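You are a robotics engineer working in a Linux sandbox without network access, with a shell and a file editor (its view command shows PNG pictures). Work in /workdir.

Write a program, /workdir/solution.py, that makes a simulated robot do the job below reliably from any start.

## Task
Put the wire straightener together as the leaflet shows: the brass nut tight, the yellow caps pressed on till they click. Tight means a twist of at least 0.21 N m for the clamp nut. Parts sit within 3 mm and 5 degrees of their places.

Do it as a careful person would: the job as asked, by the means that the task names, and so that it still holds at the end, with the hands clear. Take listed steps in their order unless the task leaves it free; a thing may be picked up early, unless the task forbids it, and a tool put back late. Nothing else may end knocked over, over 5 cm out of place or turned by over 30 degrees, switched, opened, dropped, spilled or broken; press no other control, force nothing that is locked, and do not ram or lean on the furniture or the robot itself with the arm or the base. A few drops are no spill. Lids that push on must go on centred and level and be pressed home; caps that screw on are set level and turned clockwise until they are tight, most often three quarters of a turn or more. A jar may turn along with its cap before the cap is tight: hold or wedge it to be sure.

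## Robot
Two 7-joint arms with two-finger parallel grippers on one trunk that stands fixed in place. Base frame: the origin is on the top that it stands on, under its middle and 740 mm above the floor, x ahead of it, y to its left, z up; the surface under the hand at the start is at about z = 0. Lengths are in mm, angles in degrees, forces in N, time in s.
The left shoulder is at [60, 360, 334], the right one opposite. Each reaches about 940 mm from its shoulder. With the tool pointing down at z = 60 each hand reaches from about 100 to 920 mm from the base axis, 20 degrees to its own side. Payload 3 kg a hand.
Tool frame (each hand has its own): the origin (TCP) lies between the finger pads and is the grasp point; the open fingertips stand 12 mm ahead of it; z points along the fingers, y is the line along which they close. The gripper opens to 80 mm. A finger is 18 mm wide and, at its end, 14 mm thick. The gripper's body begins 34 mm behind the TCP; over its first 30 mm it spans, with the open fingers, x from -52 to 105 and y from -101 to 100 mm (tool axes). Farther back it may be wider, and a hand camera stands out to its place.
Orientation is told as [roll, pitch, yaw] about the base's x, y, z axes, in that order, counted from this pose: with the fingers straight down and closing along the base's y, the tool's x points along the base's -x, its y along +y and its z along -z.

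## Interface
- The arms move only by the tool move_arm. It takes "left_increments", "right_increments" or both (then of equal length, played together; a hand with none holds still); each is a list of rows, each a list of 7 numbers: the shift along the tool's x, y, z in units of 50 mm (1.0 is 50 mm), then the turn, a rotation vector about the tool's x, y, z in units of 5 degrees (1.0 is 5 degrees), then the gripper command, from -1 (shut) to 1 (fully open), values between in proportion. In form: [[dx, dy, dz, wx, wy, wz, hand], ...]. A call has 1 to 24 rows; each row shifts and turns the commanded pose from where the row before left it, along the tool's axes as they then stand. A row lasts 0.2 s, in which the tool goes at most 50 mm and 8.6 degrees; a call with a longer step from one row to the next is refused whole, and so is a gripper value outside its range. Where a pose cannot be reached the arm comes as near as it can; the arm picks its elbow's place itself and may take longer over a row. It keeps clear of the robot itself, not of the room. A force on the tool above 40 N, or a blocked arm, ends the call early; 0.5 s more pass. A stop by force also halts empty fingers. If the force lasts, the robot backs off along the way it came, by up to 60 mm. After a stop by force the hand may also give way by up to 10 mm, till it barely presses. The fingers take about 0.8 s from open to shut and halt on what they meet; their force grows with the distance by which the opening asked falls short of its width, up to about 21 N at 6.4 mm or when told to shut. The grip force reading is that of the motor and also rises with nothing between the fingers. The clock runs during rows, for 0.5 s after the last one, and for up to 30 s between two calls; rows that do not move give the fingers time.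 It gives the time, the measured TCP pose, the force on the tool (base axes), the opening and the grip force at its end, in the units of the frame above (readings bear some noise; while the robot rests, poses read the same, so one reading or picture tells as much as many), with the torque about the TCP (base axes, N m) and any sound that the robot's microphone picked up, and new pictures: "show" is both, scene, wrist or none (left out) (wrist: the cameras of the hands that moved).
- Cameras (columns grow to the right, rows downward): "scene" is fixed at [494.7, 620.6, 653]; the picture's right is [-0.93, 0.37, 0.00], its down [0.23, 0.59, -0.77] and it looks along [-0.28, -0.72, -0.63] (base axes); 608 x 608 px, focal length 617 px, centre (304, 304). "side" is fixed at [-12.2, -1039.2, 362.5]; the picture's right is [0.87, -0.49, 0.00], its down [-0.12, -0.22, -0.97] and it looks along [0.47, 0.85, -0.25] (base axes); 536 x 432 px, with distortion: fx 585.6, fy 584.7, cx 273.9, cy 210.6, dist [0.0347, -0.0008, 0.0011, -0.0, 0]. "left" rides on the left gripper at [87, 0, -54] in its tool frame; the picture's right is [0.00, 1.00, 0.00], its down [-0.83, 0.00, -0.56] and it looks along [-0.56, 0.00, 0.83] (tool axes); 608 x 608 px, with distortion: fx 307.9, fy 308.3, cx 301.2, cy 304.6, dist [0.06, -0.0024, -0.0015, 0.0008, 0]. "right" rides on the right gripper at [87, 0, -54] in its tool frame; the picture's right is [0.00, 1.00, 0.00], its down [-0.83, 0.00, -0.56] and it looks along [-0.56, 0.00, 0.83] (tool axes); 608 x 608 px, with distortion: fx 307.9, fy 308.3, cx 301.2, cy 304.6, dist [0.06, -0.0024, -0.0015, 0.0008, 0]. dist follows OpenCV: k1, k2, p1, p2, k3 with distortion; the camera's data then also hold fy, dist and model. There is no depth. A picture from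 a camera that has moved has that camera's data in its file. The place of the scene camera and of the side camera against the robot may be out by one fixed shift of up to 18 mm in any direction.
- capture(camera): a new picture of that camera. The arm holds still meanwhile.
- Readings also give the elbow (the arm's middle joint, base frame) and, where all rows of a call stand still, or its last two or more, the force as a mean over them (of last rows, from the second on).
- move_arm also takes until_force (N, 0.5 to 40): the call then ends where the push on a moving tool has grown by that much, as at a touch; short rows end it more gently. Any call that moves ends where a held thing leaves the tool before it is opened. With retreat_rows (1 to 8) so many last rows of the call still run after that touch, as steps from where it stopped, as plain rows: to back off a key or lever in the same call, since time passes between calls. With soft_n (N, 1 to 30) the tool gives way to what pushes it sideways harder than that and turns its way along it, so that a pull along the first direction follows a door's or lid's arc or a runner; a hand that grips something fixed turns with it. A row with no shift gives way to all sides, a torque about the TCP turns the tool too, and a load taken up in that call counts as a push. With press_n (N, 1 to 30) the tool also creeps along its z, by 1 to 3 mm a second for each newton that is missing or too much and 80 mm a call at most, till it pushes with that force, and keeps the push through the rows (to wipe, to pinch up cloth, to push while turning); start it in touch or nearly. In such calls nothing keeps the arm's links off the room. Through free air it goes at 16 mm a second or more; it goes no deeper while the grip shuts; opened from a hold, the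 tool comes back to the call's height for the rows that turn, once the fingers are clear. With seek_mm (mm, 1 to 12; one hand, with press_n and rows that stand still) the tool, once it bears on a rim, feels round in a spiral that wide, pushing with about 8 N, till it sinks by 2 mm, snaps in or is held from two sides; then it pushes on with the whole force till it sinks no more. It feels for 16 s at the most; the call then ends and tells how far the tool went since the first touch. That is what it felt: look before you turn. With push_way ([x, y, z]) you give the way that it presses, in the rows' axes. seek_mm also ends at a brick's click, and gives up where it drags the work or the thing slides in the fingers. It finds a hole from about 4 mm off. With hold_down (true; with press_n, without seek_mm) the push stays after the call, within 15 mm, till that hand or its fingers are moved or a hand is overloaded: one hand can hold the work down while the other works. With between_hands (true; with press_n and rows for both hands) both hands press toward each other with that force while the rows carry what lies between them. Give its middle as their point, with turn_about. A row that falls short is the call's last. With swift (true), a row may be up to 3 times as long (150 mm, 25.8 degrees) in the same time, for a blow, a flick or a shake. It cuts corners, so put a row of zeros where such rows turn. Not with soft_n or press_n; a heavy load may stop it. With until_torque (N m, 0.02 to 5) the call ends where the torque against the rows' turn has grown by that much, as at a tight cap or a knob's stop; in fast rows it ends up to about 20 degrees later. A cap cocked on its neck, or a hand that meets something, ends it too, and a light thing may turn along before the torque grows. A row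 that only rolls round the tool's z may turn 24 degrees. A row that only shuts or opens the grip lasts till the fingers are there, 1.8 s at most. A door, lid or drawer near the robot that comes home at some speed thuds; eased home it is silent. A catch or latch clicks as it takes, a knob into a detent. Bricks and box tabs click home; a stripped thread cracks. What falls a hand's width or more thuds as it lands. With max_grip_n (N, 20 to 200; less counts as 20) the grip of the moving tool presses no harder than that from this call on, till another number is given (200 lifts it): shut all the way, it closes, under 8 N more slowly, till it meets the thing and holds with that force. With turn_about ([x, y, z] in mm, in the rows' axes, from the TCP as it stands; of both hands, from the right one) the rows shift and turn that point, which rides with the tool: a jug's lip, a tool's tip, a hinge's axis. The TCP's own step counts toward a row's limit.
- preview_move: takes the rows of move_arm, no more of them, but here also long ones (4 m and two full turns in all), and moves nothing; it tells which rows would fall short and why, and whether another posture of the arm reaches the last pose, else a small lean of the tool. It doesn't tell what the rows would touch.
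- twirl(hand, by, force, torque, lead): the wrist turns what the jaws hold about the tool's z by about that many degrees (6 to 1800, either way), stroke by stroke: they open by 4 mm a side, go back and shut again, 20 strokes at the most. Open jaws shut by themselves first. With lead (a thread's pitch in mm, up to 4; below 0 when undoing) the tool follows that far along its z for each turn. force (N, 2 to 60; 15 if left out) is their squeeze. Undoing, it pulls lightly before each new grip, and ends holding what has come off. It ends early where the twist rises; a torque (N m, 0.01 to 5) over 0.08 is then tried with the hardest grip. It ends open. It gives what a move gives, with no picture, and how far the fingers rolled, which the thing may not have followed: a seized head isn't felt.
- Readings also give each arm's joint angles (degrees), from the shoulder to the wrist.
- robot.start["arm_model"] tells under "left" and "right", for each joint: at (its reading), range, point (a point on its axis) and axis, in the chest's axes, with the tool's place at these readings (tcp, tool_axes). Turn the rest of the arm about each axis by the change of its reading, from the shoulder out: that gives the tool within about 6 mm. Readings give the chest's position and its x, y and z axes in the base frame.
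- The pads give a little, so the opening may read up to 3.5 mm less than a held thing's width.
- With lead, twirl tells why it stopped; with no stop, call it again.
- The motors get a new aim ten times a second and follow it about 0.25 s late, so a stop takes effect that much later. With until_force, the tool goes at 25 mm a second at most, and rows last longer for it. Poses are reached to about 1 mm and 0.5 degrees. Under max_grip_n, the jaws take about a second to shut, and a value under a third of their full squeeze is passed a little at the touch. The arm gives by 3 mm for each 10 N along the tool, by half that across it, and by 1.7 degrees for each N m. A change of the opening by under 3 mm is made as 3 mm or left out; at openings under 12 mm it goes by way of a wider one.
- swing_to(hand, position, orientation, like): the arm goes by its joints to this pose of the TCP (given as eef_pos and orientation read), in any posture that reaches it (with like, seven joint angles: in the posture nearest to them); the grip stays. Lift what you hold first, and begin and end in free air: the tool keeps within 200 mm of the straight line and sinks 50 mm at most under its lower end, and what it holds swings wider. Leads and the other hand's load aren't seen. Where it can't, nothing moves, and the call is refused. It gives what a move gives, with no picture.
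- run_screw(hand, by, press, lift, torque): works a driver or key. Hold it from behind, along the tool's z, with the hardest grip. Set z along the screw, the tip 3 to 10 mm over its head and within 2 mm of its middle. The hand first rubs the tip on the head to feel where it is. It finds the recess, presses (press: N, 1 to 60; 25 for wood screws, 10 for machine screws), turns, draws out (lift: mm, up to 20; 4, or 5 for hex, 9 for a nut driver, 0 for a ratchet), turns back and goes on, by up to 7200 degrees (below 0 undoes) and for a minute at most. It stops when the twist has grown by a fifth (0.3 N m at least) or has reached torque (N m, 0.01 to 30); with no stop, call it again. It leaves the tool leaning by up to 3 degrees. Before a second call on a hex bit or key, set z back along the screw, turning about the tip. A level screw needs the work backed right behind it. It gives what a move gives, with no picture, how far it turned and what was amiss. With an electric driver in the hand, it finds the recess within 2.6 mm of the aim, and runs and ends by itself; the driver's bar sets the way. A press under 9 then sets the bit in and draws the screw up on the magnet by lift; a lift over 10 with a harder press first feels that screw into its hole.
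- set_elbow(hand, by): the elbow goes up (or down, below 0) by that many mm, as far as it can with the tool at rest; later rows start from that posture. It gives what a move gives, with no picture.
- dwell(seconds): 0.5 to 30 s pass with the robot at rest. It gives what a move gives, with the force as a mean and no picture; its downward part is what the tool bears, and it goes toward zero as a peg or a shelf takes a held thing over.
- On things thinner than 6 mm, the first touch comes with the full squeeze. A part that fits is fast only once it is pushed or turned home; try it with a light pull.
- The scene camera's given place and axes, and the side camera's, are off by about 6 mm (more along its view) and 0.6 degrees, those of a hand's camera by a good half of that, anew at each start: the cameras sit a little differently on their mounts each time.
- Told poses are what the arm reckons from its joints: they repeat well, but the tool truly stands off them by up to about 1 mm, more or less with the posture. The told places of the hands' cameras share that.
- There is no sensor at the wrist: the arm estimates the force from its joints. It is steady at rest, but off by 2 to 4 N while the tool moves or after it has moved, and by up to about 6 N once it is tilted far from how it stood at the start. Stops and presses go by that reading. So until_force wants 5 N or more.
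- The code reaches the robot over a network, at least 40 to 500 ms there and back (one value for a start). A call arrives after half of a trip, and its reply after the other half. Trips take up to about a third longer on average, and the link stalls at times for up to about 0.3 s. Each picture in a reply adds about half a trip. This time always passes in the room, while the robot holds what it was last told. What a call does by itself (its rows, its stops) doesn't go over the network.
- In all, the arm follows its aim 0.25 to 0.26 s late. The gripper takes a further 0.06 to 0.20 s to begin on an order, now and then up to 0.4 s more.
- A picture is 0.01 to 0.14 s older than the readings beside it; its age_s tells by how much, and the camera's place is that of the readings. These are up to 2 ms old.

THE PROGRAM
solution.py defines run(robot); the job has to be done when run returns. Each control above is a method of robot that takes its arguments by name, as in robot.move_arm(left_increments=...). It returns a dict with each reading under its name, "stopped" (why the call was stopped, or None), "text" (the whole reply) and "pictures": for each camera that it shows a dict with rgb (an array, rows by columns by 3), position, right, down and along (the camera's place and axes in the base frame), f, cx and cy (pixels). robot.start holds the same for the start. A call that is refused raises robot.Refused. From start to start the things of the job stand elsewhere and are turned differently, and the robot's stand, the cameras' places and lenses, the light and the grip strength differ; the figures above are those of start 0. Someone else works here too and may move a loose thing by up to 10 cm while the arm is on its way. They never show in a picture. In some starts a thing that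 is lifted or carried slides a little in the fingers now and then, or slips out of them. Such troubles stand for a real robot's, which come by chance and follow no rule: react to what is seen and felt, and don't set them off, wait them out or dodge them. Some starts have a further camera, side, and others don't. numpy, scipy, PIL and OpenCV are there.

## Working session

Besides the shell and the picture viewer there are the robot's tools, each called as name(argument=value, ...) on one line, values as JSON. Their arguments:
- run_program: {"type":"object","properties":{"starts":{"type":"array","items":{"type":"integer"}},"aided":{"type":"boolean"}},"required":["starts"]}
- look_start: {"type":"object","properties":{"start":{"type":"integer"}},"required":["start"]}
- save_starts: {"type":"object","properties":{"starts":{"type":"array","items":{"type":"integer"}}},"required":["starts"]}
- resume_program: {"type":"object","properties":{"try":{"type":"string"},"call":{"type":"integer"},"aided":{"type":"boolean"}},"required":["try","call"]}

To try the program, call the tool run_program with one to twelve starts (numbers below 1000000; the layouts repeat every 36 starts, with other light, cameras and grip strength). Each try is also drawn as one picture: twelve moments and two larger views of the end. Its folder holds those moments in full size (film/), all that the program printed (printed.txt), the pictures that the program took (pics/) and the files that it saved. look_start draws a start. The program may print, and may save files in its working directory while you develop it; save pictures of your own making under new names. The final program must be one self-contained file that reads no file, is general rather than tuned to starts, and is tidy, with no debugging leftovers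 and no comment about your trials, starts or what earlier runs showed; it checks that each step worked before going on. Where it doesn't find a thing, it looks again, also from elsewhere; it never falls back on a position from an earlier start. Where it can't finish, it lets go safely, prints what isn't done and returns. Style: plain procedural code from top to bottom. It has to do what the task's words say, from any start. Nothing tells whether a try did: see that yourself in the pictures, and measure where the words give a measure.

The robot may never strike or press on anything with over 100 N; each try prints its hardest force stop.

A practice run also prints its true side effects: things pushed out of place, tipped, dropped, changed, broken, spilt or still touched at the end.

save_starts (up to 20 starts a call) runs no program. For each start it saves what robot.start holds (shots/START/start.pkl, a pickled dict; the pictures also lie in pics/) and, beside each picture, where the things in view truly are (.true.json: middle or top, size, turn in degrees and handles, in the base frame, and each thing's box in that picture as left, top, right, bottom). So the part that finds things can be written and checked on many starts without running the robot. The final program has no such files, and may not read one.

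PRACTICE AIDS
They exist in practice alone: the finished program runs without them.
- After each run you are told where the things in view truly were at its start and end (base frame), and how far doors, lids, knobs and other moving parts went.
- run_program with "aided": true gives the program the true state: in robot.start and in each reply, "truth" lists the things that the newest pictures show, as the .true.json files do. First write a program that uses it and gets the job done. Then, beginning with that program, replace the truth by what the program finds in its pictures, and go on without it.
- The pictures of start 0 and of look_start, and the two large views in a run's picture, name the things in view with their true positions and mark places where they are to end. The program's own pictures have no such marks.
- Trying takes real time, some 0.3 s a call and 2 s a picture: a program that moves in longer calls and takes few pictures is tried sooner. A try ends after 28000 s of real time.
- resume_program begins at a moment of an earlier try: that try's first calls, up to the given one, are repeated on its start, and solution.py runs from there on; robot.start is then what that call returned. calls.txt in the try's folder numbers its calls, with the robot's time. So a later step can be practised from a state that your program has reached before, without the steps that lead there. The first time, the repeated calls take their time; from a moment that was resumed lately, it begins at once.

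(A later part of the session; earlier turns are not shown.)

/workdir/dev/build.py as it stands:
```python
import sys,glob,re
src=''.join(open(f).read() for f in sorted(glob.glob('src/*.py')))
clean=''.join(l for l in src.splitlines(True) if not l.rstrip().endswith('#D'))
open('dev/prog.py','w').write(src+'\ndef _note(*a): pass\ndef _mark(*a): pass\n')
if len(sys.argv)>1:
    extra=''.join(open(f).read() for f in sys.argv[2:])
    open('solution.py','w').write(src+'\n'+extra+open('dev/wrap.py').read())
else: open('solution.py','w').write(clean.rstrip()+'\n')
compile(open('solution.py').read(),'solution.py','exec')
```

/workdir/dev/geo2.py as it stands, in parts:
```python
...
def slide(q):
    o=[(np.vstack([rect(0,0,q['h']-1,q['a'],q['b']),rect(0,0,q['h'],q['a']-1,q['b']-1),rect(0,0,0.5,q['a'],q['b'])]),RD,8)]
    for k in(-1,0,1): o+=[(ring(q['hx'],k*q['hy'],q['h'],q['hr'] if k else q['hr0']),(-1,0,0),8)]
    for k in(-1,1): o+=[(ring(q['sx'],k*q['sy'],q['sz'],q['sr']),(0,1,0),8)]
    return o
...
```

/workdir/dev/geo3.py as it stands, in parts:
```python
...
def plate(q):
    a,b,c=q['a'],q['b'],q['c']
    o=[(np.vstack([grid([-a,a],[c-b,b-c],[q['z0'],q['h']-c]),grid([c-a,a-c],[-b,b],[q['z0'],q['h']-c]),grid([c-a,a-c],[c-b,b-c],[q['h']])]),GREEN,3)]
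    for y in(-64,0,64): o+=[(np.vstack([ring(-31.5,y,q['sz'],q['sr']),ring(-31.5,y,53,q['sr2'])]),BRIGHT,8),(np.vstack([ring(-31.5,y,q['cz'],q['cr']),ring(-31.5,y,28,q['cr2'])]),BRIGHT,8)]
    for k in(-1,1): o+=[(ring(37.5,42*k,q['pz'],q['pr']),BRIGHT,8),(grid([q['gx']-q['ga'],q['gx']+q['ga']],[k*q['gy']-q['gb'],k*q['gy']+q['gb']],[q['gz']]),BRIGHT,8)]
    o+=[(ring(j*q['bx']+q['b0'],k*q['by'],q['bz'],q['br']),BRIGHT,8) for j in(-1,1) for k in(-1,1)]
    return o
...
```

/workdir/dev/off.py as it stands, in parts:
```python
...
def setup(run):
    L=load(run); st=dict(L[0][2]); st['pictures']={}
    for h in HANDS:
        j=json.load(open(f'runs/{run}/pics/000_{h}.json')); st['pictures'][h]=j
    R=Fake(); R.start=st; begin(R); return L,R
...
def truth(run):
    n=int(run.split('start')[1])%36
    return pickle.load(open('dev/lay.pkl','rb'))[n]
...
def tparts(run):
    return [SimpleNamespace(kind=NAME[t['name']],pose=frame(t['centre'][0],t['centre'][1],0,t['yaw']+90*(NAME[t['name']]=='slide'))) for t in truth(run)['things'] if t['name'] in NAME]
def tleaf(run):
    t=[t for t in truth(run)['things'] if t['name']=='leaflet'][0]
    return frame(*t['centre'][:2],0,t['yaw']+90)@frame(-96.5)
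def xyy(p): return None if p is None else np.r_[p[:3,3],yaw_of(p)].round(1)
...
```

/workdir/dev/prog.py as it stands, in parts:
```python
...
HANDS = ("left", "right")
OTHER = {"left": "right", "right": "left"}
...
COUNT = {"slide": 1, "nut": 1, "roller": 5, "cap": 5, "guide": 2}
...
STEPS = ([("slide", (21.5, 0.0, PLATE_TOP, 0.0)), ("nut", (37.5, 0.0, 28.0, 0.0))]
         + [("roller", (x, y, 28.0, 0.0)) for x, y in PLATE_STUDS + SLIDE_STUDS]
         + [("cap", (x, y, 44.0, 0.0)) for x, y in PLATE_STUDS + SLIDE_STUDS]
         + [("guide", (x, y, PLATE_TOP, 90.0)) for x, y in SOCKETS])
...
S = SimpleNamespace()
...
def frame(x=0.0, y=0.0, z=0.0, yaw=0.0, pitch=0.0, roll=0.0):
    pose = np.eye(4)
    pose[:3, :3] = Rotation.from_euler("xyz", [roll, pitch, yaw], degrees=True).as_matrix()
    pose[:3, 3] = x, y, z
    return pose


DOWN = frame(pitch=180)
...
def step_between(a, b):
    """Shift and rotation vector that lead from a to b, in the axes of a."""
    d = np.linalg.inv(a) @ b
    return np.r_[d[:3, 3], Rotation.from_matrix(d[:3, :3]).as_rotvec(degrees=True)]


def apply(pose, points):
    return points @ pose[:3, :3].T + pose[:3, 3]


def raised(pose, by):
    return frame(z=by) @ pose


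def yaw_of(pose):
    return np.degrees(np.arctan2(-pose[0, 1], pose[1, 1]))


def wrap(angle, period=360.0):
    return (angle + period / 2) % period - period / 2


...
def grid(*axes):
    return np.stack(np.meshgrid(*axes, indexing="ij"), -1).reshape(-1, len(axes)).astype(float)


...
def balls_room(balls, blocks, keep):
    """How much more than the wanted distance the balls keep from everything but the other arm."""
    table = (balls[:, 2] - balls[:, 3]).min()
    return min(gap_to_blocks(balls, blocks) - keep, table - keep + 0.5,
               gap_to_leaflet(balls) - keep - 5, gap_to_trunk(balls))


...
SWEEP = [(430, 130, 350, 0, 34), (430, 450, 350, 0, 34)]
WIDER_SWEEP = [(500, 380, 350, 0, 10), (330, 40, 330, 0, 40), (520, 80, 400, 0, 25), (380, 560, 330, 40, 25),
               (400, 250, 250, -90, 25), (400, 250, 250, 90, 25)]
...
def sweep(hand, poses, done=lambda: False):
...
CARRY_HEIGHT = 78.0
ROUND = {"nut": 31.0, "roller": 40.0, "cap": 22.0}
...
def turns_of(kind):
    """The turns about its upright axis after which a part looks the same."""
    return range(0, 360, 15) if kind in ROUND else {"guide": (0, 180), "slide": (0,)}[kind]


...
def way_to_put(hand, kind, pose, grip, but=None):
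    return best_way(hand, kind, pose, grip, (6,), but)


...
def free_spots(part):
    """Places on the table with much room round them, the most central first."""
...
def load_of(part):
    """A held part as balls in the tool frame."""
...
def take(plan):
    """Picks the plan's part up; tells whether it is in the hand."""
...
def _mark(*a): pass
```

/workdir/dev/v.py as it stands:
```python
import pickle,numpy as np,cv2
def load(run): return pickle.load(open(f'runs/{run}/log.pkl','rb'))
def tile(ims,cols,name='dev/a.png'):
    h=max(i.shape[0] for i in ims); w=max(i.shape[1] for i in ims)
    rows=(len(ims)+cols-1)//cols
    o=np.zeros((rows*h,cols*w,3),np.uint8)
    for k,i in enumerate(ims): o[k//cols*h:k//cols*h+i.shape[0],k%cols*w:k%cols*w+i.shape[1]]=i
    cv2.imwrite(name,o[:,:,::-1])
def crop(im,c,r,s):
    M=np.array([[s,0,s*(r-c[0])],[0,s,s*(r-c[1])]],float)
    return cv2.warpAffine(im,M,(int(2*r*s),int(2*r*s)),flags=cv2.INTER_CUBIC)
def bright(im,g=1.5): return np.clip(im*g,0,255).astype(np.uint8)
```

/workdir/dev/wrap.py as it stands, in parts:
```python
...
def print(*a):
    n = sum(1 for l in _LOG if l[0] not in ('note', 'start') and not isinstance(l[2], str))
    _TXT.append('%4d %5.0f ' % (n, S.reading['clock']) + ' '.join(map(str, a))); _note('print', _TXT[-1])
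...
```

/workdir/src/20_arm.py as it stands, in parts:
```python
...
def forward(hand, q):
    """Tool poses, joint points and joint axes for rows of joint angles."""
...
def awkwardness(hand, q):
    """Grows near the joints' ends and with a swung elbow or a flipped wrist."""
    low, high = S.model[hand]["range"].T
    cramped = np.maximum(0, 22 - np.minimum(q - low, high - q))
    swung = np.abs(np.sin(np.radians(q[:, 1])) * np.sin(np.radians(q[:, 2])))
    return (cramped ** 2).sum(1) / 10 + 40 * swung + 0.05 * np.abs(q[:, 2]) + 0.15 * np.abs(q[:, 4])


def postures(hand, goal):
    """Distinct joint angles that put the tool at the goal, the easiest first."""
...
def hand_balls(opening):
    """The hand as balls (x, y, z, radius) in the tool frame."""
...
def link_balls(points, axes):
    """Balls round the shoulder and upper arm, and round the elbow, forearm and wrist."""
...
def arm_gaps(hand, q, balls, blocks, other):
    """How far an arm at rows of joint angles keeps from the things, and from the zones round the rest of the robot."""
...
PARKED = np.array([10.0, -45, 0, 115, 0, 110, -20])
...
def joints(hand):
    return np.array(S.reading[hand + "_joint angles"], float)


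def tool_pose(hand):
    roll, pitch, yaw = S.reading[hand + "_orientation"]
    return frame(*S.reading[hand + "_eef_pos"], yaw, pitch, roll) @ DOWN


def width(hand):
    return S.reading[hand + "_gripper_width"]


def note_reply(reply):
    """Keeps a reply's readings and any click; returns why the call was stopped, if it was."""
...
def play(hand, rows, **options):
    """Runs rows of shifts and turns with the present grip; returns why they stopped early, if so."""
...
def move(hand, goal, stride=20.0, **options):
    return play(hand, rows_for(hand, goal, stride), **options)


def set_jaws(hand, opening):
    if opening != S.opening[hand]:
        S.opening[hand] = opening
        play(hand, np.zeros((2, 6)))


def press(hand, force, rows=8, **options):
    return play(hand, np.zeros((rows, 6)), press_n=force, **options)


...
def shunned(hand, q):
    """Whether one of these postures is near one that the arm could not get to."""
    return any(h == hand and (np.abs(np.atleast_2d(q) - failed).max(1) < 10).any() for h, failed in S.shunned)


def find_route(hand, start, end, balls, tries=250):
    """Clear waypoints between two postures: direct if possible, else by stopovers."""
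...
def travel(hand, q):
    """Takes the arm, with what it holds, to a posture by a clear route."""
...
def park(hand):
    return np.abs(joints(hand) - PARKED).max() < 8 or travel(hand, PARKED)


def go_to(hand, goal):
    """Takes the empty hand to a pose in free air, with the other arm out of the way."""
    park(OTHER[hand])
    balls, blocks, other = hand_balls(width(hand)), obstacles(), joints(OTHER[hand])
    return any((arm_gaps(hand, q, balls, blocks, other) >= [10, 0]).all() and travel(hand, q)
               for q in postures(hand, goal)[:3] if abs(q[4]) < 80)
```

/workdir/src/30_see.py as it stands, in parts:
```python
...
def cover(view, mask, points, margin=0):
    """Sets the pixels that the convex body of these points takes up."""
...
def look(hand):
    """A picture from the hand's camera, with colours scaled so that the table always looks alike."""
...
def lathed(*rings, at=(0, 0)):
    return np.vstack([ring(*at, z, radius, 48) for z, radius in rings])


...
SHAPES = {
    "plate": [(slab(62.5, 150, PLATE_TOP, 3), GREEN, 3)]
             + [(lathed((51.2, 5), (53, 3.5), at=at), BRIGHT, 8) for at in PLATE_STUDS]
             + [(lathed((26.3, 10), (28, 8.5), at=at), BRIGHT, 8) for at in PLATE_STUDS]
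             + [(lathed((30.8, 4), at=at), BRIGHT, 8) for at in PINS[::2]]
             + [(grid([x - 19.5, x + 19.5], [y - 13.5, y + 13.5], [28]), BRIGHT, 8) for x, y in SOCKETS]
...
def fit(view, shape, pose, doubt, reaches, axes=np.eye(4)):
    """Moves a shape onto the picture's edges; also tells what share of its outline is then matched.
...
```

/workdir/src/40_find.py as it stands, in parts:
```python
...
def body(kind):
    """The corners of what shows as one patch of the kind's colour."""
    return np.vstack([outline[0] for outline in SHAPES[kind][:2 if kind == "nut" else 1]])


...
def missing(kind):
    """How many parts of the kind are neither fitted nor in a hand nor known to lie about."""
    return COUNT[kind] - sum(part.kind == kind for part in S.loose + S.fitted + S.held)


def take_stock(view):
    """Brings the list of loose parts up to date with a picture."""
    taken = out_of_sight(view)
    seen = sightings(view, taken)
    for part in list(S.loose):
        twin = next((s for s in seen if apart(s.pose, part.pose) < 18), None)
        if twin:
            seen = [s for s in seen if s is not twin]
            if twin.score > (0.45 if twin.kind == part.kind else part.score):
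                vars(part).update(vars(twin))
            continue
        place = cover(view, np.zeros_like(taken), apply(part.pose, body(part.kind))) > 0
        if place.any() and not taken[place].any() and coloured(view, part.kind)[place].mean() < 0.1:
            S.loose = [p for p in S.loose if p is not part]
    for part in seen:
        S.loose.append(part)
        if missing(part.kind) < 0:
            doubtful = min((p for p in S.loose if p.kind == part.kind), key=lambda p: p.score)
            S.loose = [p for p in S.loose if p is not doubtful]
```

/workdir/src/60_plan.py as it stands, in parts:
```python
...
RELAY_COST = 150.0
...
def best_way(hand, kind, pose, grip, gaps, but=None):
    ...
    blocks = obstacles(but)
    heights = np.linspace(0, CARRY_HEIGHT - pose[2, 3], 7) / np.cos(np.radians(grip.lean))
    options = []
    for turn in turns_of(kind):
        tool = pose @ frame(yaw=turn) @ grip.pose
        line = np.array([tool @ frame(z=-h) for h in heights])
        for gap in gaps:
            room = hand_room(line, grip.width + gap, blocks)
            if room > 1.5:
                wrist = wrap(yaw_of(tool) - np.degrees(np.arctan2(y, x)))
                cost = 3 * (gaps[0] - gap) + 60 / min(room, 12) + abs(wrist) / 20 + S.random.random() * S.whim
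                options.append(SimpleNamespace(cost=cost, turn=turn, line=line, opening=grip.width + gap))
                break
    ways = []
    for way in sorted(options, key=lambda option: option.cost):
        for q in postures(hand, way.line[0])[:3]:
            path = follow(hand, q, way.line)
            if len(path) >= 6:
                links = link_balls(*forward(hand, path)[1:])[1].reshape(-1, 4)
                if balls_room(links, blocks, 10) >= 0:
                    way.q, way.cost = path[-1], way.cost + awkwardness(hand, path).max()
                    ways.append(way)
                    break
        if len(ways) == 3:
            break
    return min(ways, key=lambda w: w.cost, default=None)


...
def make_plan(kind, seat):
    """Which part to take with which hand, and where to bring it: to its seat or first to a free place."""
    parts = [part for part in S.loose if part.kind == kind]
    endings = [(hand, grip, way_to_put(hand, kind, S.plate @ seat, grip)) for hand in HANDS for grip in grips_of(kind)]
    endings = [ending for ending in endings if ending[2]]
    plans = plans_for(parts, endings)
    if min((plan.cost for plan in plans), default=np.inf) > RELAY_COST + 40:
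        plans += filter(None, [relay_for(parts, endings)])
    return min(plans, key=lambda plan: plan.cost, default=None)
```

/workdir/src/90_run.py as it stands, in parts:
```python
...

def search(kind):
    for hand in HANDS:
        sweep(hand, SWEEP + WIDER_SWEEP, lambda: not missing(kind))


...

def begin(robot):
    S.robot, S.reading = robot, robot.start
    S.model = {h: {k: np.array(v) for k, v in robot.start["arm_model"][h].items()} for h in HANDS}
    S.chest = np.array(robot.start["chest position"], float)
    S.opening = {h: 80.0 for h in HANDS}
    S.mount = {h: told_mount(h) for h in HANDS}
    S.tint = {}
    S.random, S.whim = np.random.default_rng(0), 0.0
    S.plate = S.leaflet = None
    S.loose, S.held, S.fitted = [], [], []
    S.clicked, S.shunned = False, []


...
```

```bash
cd /workdir && export OMP_NUM_THREADS=1 && cat runs/021_start{3,6}/printed.txt | cut -c1-200; python3 - <<'E'
s=open('src/20_arm.py').read()
s=s.replace("for q in postures(hand, goal)[:3] if abs(q[4]) < 80)","for q in postures(hand, goal)[:3] if awkwardness(hand, q[None])[0] < 90)")
open('src/20_arm.py','w').write(s)

s=open('src/60_plan.py').read()
s=s.replace("if room > 1.5:","if room > 1.2:")
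s=s.replace('''            if len(path) >= 6:
                links = link_balls(*forward(hand, path)[1:])[1].reshape(-1, 4)
                if balls_room(links, blocks, 10) >= 0:
                    way.q, way.cost = path[-1], way.cost + awkwardness(hand, path).max()
                    ways.append(way)
                    break
''','''            if len(path) >= 6 and not shunned(hand, path[-1]):
                balls = hand_balls(way.opening)
                things, robot = arm_gaps(hand, path[[0, -1]], balls[balls[:, 3] > 8], blocks, PARKED)
                if things > 4 and robot > -1:
                    way.q, way.cost = path[-1], way.cost + awkwardness(hand, path).max() + max(0, 50 - robot) / 3
                    ways.append(way)
                    break
''')
s=s.replace("    if min((plan.cost for plan in plans), default=np.inf) > RELAY_COST + 40:","    if endings and min((plan.cost for plan in plans), default=np.inf) > RELAY_COST + 40:")
open('src/60_plan.py','w').write(s)
E
cat > dev/plan_all.py <<'E'
import sys; sys.path.insert(0,'dev')
from off import *
import os
KINDS=os.environ.get("KINDS","slide nut roller cap guide")
def layout(n):
    L,R=setup('013_start0'); run='x_start%d'%n
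    S.reading=dict(S.reading)
    for h in HANDS: S.reading[h+'_joint angles']=list(PARKED)
    x,y,_=truth(run)['plate']; S.leaflet=tleaf(run); S.loose=tparts(run)
    S.plate=frame(*truth(run)['true'])
def fake(hand,q,opening,part=None):
    if np.abs(joints(hand)-q).max()<1: return ''
    balls=np.vstack([hand_balls(opening)]+([load_of(part)] if part else [])); t=time.time()
    r=find_route(hand,joints(hand),q,balls); S.reading[hand+'_joint angles']=list(q); t=time.time()-t
    return '!NOROUTE' if r is None else '(%.0fs)'%t if t>2 else ''
if __name__=='__main__':
  for n in map(int,sys.argv[1:]):
    layout(n); out=[]; t=time.time()
    for kind,seat in [s for s in STEPS if s[0] in KINDS]:
        seat=frame(*seat); txt=kind[0]
        for k in range(3):
            p=make_plan(kind,seat)
            if p is None:
                txt+=' NONE'+str([xyy(q.pose)[[0,1,3]].tolist() for q in S.loose if q.kind==kind]); break
            txt+=p.hand[0].upper()+'%d'%p.take.cost+('f' if abs(p.take.q[4])>80 else '')+'/%d'%p.put.cost+('f' if abs(p.put.q[4])>80 else '')+('^%d'%p.grip.lean if p.grip.lean else '')
            txt+=fake(OTHER[p.hand],PARKED,60)+fake(p.hand,p.take.q,p.take.opening)
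            S.loose=[q for q in S.loose if q is not p.part]; p.part.grip=frame(yaw=p.take.turn)@p.grip.pose
            txt+=fake(p.hand,p.put.q,p.grip.width,p.part)
            if p.spot is None:
                p.part.pose=S.plate@seat; S.fitted.append(p.part); break
            p.part.pose=p.spot; txt+='>'; S.loose.append(p.part)
        out.append(txt)
    print(n,xyy(S.plate)[:2].round(),' '.join(out),'%.0fs'%(time.time()-t),flush=True)
E
python3 dev/build.py dbg; (python3 dev/plan_all.py $(seq 0 2 35) > /tmp/p0.txt 2>&1 &) ; (python3 dev/plan_all.py $(seq 1 2 35) > /tmp/p1.txt 2>&1 &) ; sleep 5; echo
```

```text
 207   545 Not done: the roller could not be fitted; 10 parts are not in place. real 473 s, cpu 65 s
 216   550 Not done: the roller could not be fitted; 11 parts are not in place. real 427 s, cpu 28 s
```

```bash
cd /workdir && cat > src/70_handle.py <<'E'


# ---------------------------------------------------------------- taking and putting down

def relocate(view, part):
    """Measures a loose part anew; tells whether it is still about where it was, and forgets it otherwise."""
    before = part.pose
    take_stock(view)
    turn = 0 if part.kind in ROUND else 3
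    part.pose, share = fit(view, SHAPES[part.kind], before, [3, 3, 0.4, 0, 0, turn], [12, 7, 4, 2])
    print('    relocate', part.kind, round(share, 2), step_between(before, part.pose).round(1)[[0, 1, 2, 5]]) #D
    if share < 0.45:
        forget(part)
    return any(p is part for p in S.loose)


def load_of(part):
    """A held part as balls in the tool frame."""
    if part.kind == "slide":
        balls = grid([-23, 0, 23], np.linspace(-50, 50, 6), [7], [8])
    else:
        balls = grid([-10, 0, 10], [-10, 0, 10], [8], [10 if part.kind == "roller" else 8])
    return np.c_[apply(np.linalg.inv(part.grip), balls[:, :3]), balls[:, 3]]


def holding(part):
    return abs(width(part.hand) - part.width) < 4


def take(plan):
    """Picks the plan's part up; tells whether it is in the hand."""
    hand, part, way = plan.hand, plan.part, plan.take
    park(OTHER[hand])
    set_jaws(hand, way.opening)
    if not travel(hand, way.q):
        return False
    hover = tool_pose(hand)
    grip = frame(yaw=way.turn) @ plan.grip.pose
    for back in (28, 0):
        if not relocate(look(hand), part) or move(hand, part.pose @ grip @ frame(z=-back), 15, until_force=12):
            move(hand, hover)
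            return False
    set_jaws(hand, 0)
    print('    grip', width(hand), S.reading[hand + '_grip_force']) #D
    part.hand, part.grip, part.width = hand, grip, width(hand)
    forget(part)
    if -5 < part.width - plan.grip.width < 2:
        S.held = [part]
    else:
        set_jaws(hand, way.opening)
    move(hand, hover)
    return bool(S.held) and holding(part)


def in_hand(view, part):
    """Measures how a held part sits in the fingers, and hides it in the picture; tells how well it matched."""
    doubt = [2, 0.7, 0.6, 0.1, 1.5, 1.0 * (part.kind == "slide")]
    best = None
    for sunk, tipped in ((0, 0), (3, 0), (0, 8), (0, -8), (6, 0), (3, 8), (3, -8), (0, 18), (0, -18)):
        start = view.tool @ frame(z=sunk, pitch=tipped) @ np.linalg.inv(part.grip)
        pose, share = fit(view, SHAPES[part.kind], start, doubt, [12, 7, 4, 2], part.grip @ frame(z=0))
        if best is None or share > best[1] + 0.05:
            best = pose, share
        if best[1] > 0.7:
            break
    pose, share = best
    print('    in hand', round(share, 2), step_between(np.eye(4), np.linalg.inv(view.tool) @ pose @ part.grip).round(1), width(view.hand)) #D
    part.grip = np.linalg.inv(pose) @ view.tool
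    cover(view, view.hidden, apply(pose, body(part.kind) if part.kind != "roller" else lathed((0, 20), (16, 20))), 4)
    return share


def let_go(part):
    """Opens the jaws a little and backs the hand out of reach of everything."""
    hand = part.hand
    set_jaws(hand, min(80, part.width + 7))
    S.held = []
    tool = tool_pose(hand)
    move(hand, tool @ frame(z=min(-30, (tool[2, 3] - CARRY_HEIGHT - 12) / -tool[2, 2])))


def put_down(part, spot, way):
    """Stands a held part on a free place of the table."""
    hand = part.hand
    if not travel(hand, way.q):
        return False
    in_hand(look(hand), part)
    goal = way.line[0]
    low = apply(goal @ np.linalg.inv(part.grip), np.zeros(3))[2]
    move(hand, raised(goal, 8 - low), 15)
    move(hand, raised(goal, -2 - low), 2.5, until_force=6)
    if not holding(part):
        return False
    part.pose = tool_pose(hand) @ np.linalg.inv(part.grip)
    part.pose = frame(*part.pose[:2, 3], 0, yaw_of(S.plate if part.kind in ROUND else part.pose))
    let_go(part)
    S.loose.append(part)
    take_stock(look(hand))
    return True


def set_aside(part):
    """Gets rid of a held part on the nearest free place; tells whether that worked."""
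    upright = part.grip.copy()
    grip = SimpleNamespace(pose=upright, width=part.width, lean=np.degrees(np.arccos(min(1, -upright[2, 2]))))
    here = tool_pose(part.hand)
    for x, y in sorted(free_spots(part)[:60:3], key=lambda spot: np.hypot(*(spot - here[:2, 3]))):
        spot = frame(x, y, 0, yaw_of(here @ np.linalg.inv(part.grip)))
        way = way_to_put(part.hand, part.kind, spot, grip)
        if way and holding(part) and put_down(part, spot, way):
            return True
    return False


# ---------------------------------------------------------------- fitting parts

# How far above its seat a part first meets the plate's fittings, and how far above it comes to rest.
ENTRY = {"slide": 25.0, "nut": 12.0, "roller": 25.0, "cap": 9.0, "guide": 12.0}
REST = {"slide": 0.0, "nut": 8.0, "roller": 0.0, "cap": 1.8, "guide": 0.0}
PITCH = 1.25


def plate_in(view):
    """The plate's pose as this picture shows it, with the parts that are on it."""
    into_plate = np.linalg.inv(S.plate)
    shape = SHAPES["plate"] + [(apply(into_plate @ part.pose, corners), colour, least)
                               for part in S.fitted for corners, colour, least in SHAPES[part.kind]]
    pose, share = fit(view, shape, S.plate, [1.5, 1.5, 1, 0.15, 0.15, 0.3], [6, 3, 2])
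    print('    plate', round(share, 2), step_between(S.plate, pose).round(1)) #D
    return pose


def height_over(hand, goal):
    return tool_pose(hand)[2, 3] - goal[2, 3]


def lower_onto(part, seat):
    """Lines the held part up with its seat by eye and lowers it; returns the tool's pose for the seated part."""
    hand, kind = part.hand, part.kind
    for _ in range(2):
        view = look(hand)
        in_hand(view, part)
        goal = plate_in(view) @ seat @ part.grip
        if move(hand, raised(goal, ENTRY[kind] + 5), 12) or not holding(part):
            return None
    move(hand, raised(goal, REST[kind] + 2), 4, until_force=12)
    press(hand, 8, 6)
    print('    rest', step_between(goal, tool_pose(hand)).round(1)[:3], S.reading[hand + '_wrist_force']) #D
    if holding(part) and height_over(hand, goal) > REST[kind] + 2:
        press(hand, 10, seek_mm=4)
        print('    seek', step_between(goal, tool_pose(hand)).round(1)[:3], S.reading[hand + '_wrist_force']) #D
    return goal if holding(part) and height_over(hand, goal) < REST[kind] + 2 else None


def height_seen(hand, kind, seat, guess):
    """How far above its seat a picture shows a part, and the plate's pose in that picture."""
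    view = look(hand)
    plate = plate_in(view)
    pose, share = fit(view, SHAPES[kind], raised(plate @ seat, guess), [0.3, 0.3, 4, 0, 0, 0], [14, 8, 4, 2])
    print('    seen', kind, round(share, 2), step_between(plate @ seat, pose).round(1)[:3]) #D
    return (step_between(plate @ seat, pose)[2] if share > 0.25 else None), plate


def tighten(part, seat):
    """Runs the nut down its thread till the twist rises; tells whether it is then on the slide."""
    hand, height = part.hand, REST["nut"]
    for _ in range(8):
        stopped = note_reply(S.robot.twirl(hand=hand, by=1800, force=15, torque=0.35, lead=PITCH))
        S.opening[hand] = width(hand)
        print('    twirl', S.reading['fingers rolled'], S.reading['strokes']) #D
        height = max(0, height - PITCH * abs(S.reading["fingers rolled"]) / 360)
        height, plate = height_seen(hand, "nut", seat, height)
        if height is None:
            return False
        if stopped and "torque asked" in stopped and height < 1.2:
            return True
        x, y, z = (plate @ seat)[:3, 3]
        move(hand, frame(x, y, z + height + 31, yaw_of(tool_pose(hand))) @ DOWN, 3)
    return False


def click_on(part, goal):
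    """Presses a cap till it clicks: from the sides first, then with the shut fingers on its top."""
    hand = part.hand
    press(hand, 30)
    print('    pressed', step_between(goal, tool_pose(hand)).round(1)[:3], S.reading[hand + '_wrist_force']) #D
    if not S.clicked:
        top = raised(frame(*(tool_pose(hand) @ np.linalg.inv(part.grip))[:2, 3], S.plate[2, 3] + 44 + 15 + 12,
                           yaw_of(goal)) @ DOWN, 6)
        set_jaws(hand, part.width + 7)
        move(hand, top, 10)
        set_jaws(hand, 0)
        press(hand, 30, 12)
        print('    topped', step_between(top, tool_pose(hand)).round(1)[:3], S.reading[hand + '_wrist_force']) #D
        for push in (3, 6):
            if not S.clicked:
                press(hand, 30, 5)
                play(hand, [[0, 0, push / 50, 0, 0, 0], np.zeros(6)])
                print('    pushed', step_between(top, tool_pose(hand)).round(1)[:3], S.reading[hand + '_wrist_force']) #D
        move(hand, top)
    return S.clicked


def fit_part(part, seat, way):
    """Brings a held part to its seat and makes it fast there."""
    hand = part.hand
    if not travel(hand, way.q):
        return False
    hover = tool_pose(hand)
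    turn = wrap(yaw_of(hover @ np.linalg.inv(part.grip)) - yaw_of(S.plate @ seat))
    turned = seat @ frame(yaw=min(turns_of(part.kind), key=lambda t: abs(wrap(t - turn))))
    S.clicked = False
    for _ in range(3):
        goal = lower_onto(part, turned)
        if goal is not None:
            break
        move(hand, hover, 10)
        if not holding(part):
            break
    if goal is None:
        return False
    fast = True
    if part.kind == "nut":
        fast = tighten(part, seat)
    elif part.kind == "cap":
        fast = click_on(part, goal)
    let_go(part)
    height, _ = height_seen(hand, part.kind, seat, 0)
    if height is not None:
        part.pose = S.plate @ seat
        S.fitted.append(part)
    return fast and height is not None and abs(height) < 1.5
E
python3 - <<'E'
s=open('src/40_find.py').read()
s=s.replace('''def take_stock(view):''','''def forget(part):
    S.loose = [p for p in S.loose if p is not part]


def take_stock(view):''')
s=s.replace('''            S.loose = [p for p in S.loose if p is not part]
    for part in seen:''','''            forget(part)
    for part in seen:''')
s=s.replace('''            doubtful = min((p for p in S.loose if p.kind == part.kind), key=lambda p: p.score)
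            S.loose = [p for p in S.loose if p is not doubtful]''','''            forget(min((p for p in S.loose if p.kind == part.kind), key=lambda p: p.score))''')
open('src/40_find.py','w').write(s)
s=open('src/90_run.py').read()
a=s.index('def search'); b=s.index('def begin')
s=s[:a]+'''def all_found():
    return not any(map(missing, COUNT))


def look_round(hand, place):
    """Takes stock round a place from several sides, till no part is missing."""
    for yaw, tilt in ((0, 0), (0, 30), (70, 0), (-70, 0), (70, 30), (-70, 30)):
        goal = frame(*place[:2, 3], 0, pitch=tilt) @ frame(yaw=yaw) @ frame(-50, 0, 250) @ DOWN
        for eye in (hand, OTHER[hand]):
            if not all_found() and go_to(eye, goal):
                take_stock(look(eye))
                hand = eye
                break
    print('    looked round', {k: missing(k) for k in COUNT if missing(k)}) #D


def search(kind):
    for hand in HANDS:
        sweep(hand, SWEEP + WIDER_SWEEP, lambda: not missing(kind))


def install(kind, seat):
    for attempt in range(8):
        S.whim = 15.0 * attempt
        if not any(part.kind == kind for part in S.loose):
            search(kind)
        plan = make_plan(kind, seat)
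        if plan is None:
            print('  no plan') #D
            _mark('noplan') #D
            return False
        hand, part = plan.hand, plan.part
        print('  plan', kind, hand, round(plan.cost), part.pose[:2, 3].round(), 'lean', plan.grip.lean, 'w', plan.grip.width, None if plan.spot is None else plan.spot[:2, 3]) #D
        fitted = len(S.fitted)
        if take(plan):
            if plan.spot is not None:
                put_down(part, plan.spot, plan.put)
            elif fit_part(part, seat, plan.put):
                return True
        if len(S.fitted) > fitted or (S.held and holding(part) and not set_aside(part)):
            _mark('trouble') #D
            return False
        if S.held:
            print('  LOST', kind, tool_pose(hand)[:3, 3].round(), width(hand)) #D
            _mark('lost') #D
            S.held = []
            set_jaws(hand, 60)
            look(hand) #D
            move(hand, raised(tool_pose(hand), max(0, CARRY_HEIGHT + 30 - tool_pose(hand)[2, 3])))
        if not all_found():
            take_stock(look(hand))
            look_round(hand, tool_pose(hand))
    return False


'''+s[b:]
open('src/90_run.py','w').write(s)
E
sleep 420; cat /tmp/p0.txt /tmp/p1.txt
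```

```text
0 [ 322. -101.] sL7/11 nR5/9 rL5/7 rL8/11 rL11/5 rR10/48 rR28/5^14>R5/34 cL5/13 cL7/13 cL8/13 cR76f/30 cR95f/17 gL6/11 gL7/12 29s
2 [322.  50.] sR99f/7 nL5/6 rL5/8 rL7/15 rR5/7 rR7/32 rL74f/36 cL5/13 cL5/17 cR15/13 cL16/15 cR170f/6>R6/14 gL10/12 gR105/11 26s
4 [ 322. -150.] sL7/8 nR5/18 rL5/7 rL5/11 rL9/5 rL43/33 rR43/44 cL6/13 cL7/13 cL11/13 cL18/14 cR5/28 gL6/13 gR7/13 22s
6 [273. 100.] sL10/30 nL5/19 rR7/5 rL23/54 rL59f/68f rL73f/43 rL132f/78 cL5/21 cR7/13 cR18/13 cL147f/26 cL23/6^14>L5/60 gL6/13 gR19/15 39s
8 [322. -50.] sL6/7 nR12/6 rL5/7 rL7/11 rR5/8 rR5/36 rL70f/32 cL5/13 cL10/13 cR5/13 cR36/17 cR81/15 gL10/13 gR8/12 23s
10 [322. -50.] sR5/12 nR66/6 rL6/7 rL15/11 rR5/8 rR14/36 rR44/32 cL6/13 cL6/13 cL6/13 cR5/17 cR79f/15 gL7/11 gR5/11 22s
12 [272. 100.] sL16/34 nR5/5 rR5/5 rR38/11 rL70f/68f rR30/30f^14>R20/33 rR60/32f^14>R20/33 cR7/13 cR8/13 cR25/13 cL5/26 cL22/6>R5/14 gR25/15 gL64/90f 40s
14 [322.  50.] sL7/8 nL5/6 rL5/8 rL6/15 rL7/28 rR38/32 rL60f/36 cL8/13 cR5/13 cR10/13 cL10/15 cR43/14 gR8/17 gR16/11 28s
16 [323. -50.] sR86/12 nR5/6 rL6/7 rR5/14 rR8/8 rL30/32 rR39/32 cL5/13 cL5/13 cL6/13 cL8/14 cL40/42^14>L10/13 gL7/11 gL21/17 26s
18 [ 323. -100.] sR50/20 nL5/6 rL5/7 rL7/11 rR5/10 rR19/48 rL124f/32 cL5/13 cL6/13 cL10/13 cL16/14 cL19/13 gL5/11 gL5/12 27s
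20 [322. -50.] sL12/7 nL5/6 rL5/7 rL10/11 rR5/8 rR6/36 rR22/32 cL5/13 cL7/13 cR19/13 cR69f/17 cR93/15 gL5/13 gR6/11 25s
22 [272.  -1.] sL7/7 nL5/6 rL7/7 rR5/12 rR5/7 rL81f/33 rR48/14^14>R7/33 cL5/13 cL5/14 cR6/13 cL5/14 cL20/16 gL6/13 gR31/19^22>R7/11 39s
24 [322. -50.] sR8/8 nR85f/6 rL5/7 rL6/11 rL7/5 rR5/36 rR5/32 cL5/13 cL5/13 cL5/13 cL7/14 cR62/15 gL5/13 gL108f/17 32s
26 [322. -50.] sR78/12 nL5/6 rL13/7 rR5/15 rR5/8 rR22/36 rL103f/32 cL5/13 cL5/13 cL5/13 cL5/14 cL9/13 gL12/11 gL24/17 28s
28 [322. -51.] sL5/11 nL37/5^14>L5/6 rL9/7 rR5/15 rR5/8 rR16/36 rR44/32 cL5/13 cL5/13 cL7/13 cR5/18 cR72f/15 gL5/13 gL8/17 26s
30 [ 272. -102.] sL8/12>L8/8 nL6/5 rL5/7 rL43/11 rR5/16 rR10/79 rR10/44 cL5/13 cL6/13 cL6/13 cL8/14 cL24/13 gL7/10 gL30/13 28s
1 [322.  50.] sL8/8 nL10/6 rL9/8 rR5/11 rR21/7 rL26/32 rL71f/36 cL5/13 cL6/18 cR5/13 cR10/13 cR17/14 gR6/17 gL117f/63 34s
3 [272. 101.] sL6/30 nL5/19 rR5/5 rR8/11 rR17/7 rR40/33 rL74f/79 cL5/22 cR25/13 cR26/13 cL5/26 cL22/7^14>R5/14 gR23/13 gR67/17 36s
5 [322.  50.] sR7/11>R9/7 nL7/6 rR5/5 rR12/11 rR6/7 rL59/32 rL109f/36 cL5/13 cL7/17 cR9/13 cR29/13 cL22/17 gR9/17 gR21/11 30s
7 [322.  50.] sL9/12 nL5/6 rL5/8 rR5/11 rL15/28 rL63f/32 rL150f/5>L5/36 cL5/13 cL5/17 cR10/13 cR12/13 cL5/17 gL6/11 gR42/13 29s
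9 [322.  50.] sL7/8 nL14/6 rL6/8 rR9/11 rR14/7 rR48/32 rL150f/5>L5/36 cL5/13 cL5/17 cR6/13 cR6/13 cR15/14 gR7/17 gR23/11 29s
11 [322. 150.] sL13/29 nR5/5 rR6/5 rL5/58 rL5/68f rL64f/44 rR39/32f^22>R7/33 cR6/13 cR6/13 cR12/13 cR13/13 cR17/34^14>R7/14 gR7/11 gR23/15^14>R9/14 30s
13 [272. 100.] sR19/10 nR16/5 rR17/5 rR33/11 rL61/68f rL167f/7^14>R5/33 rR54/28f^22>R5/33 cR5/13 cR5/13 cR7/13 cR19/13 cL5/60 gL19/11 gL96f/90f 38s
15 [322.  49.] sL10/8 nL15/6 rL5/8 rL8/14 rR11/7 rR15/32 rL13/36 cL5/13 cL5/17 cR9/13 cL14/15 cR43/14 gR5/17 gR38/46^14>R14/11 26s
17 [322.  50.] sR6/7 nL37/18^29>L5/6 rL5/8 rL5/14 rR5/7 rR14/32 rR18/32 cR5/13 cL5/17 cL5/36 cR70f/13 cL80/17 gL6/11 gR6/13 30s
19 [322.  50.] sL6/12 nR5/6 rR6/5 rR8/11 rR14/7 rL68/32 rL79f/36 cL5/13 cL5/17 cL5/36 cL5/15 cL11/17 gL20/11 gR36/13 23s
21 [323. 149.] sR12/8 nR5/5 rR6/5 rR6/11 rR7/7 rL80f/44 rL93/63 cR6/13 cR7/13 cR11/13 cR17/13 cL5/45 gL8/12 gR9/16 31s
23 [321. -50.] sR8/12 nL5/6 rL7/7 rL16/11 rR5/8 rR34/36 rL16/42^14>L10/32 cL5/13 cL5/13 cL5/13 cL6/14 cL51/11>L10/13 gL7/11 gL6/17 38s
25 [323. -49.] sL8/7 nL9/6 rL6/7 rL7/11 rL9/5 rR5/36 rR5/32 cL5/13 cL5/13 cL7/13 cL17/14 cL39/13 gL32/13 gR20/11 28s
27 [323. -50.] sL5/7 nL5/6 rL5/7 rL5/11 rR5/8 rR5/36 rL60f/32 cL5/13 cL6/13 cL6/13 cL17/14 cL19/13 gL19/13 gR27/11 23s
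29 [272. 200.] sR5/10 nR61/5 rR5/5 rL76/77f rL79f/81f rL84f/95f rR71/20^14>R5/36 cR5/13 cR6/14 cR10/30 cR10/13 cR21/17 gL71/34 gL99f/101f 30s
```

```bash
cd /workdir && sleep 100; tail -n 2 /tmp/p0.txt; tail -n 3 /tmp/p1.txt; python3 dev/build.py dbg
```

```text
32 [222. -50.] sL7/10 nL7/5 rL5/7 rL6/11 rR5/14 rR5/63 rR33/19^22>R5/39 cL5/13 cL22/13 cR66f/19 cR68f/44 cR154f/20 gL51/13 gR64/14 34s
34 [323. -51.] sL12/7 nL5/6 rL5/7 rL7/11 rR5/8 rR34/36 rL64/32 cL5/13 cR5/17 cR6/13 cR12/17 cR40/15 gR7/62 gR38/11 21s
31 [322.  49.] sL7/12 nR8/6 rR5/5 rR5/11 rR14/7 rL5/32 rL68f/36 cL5/13 cL5/17 cR5/13 cR5/13 cL30/17 gR6/17 gR34/13 28s
33 [322.  51.] sR5/11 nR6/6 rR5/5 rR6/11 rR8/7 rR39/32 rL62f/36 cL5/13 cL5/18 cR5/13 cL7/15 cL10/18 gL20/11 gR8/11 25s
35 [322.  50.] sL5/8 nL6/6 rL5/8 rR5/11 rR18/7 rR32/32 rR42/32 cR14/13 cL5/17 cL5/36 cL14/15 cL23/44^14>L11/17 gL6/11 gR5/11 24s
```

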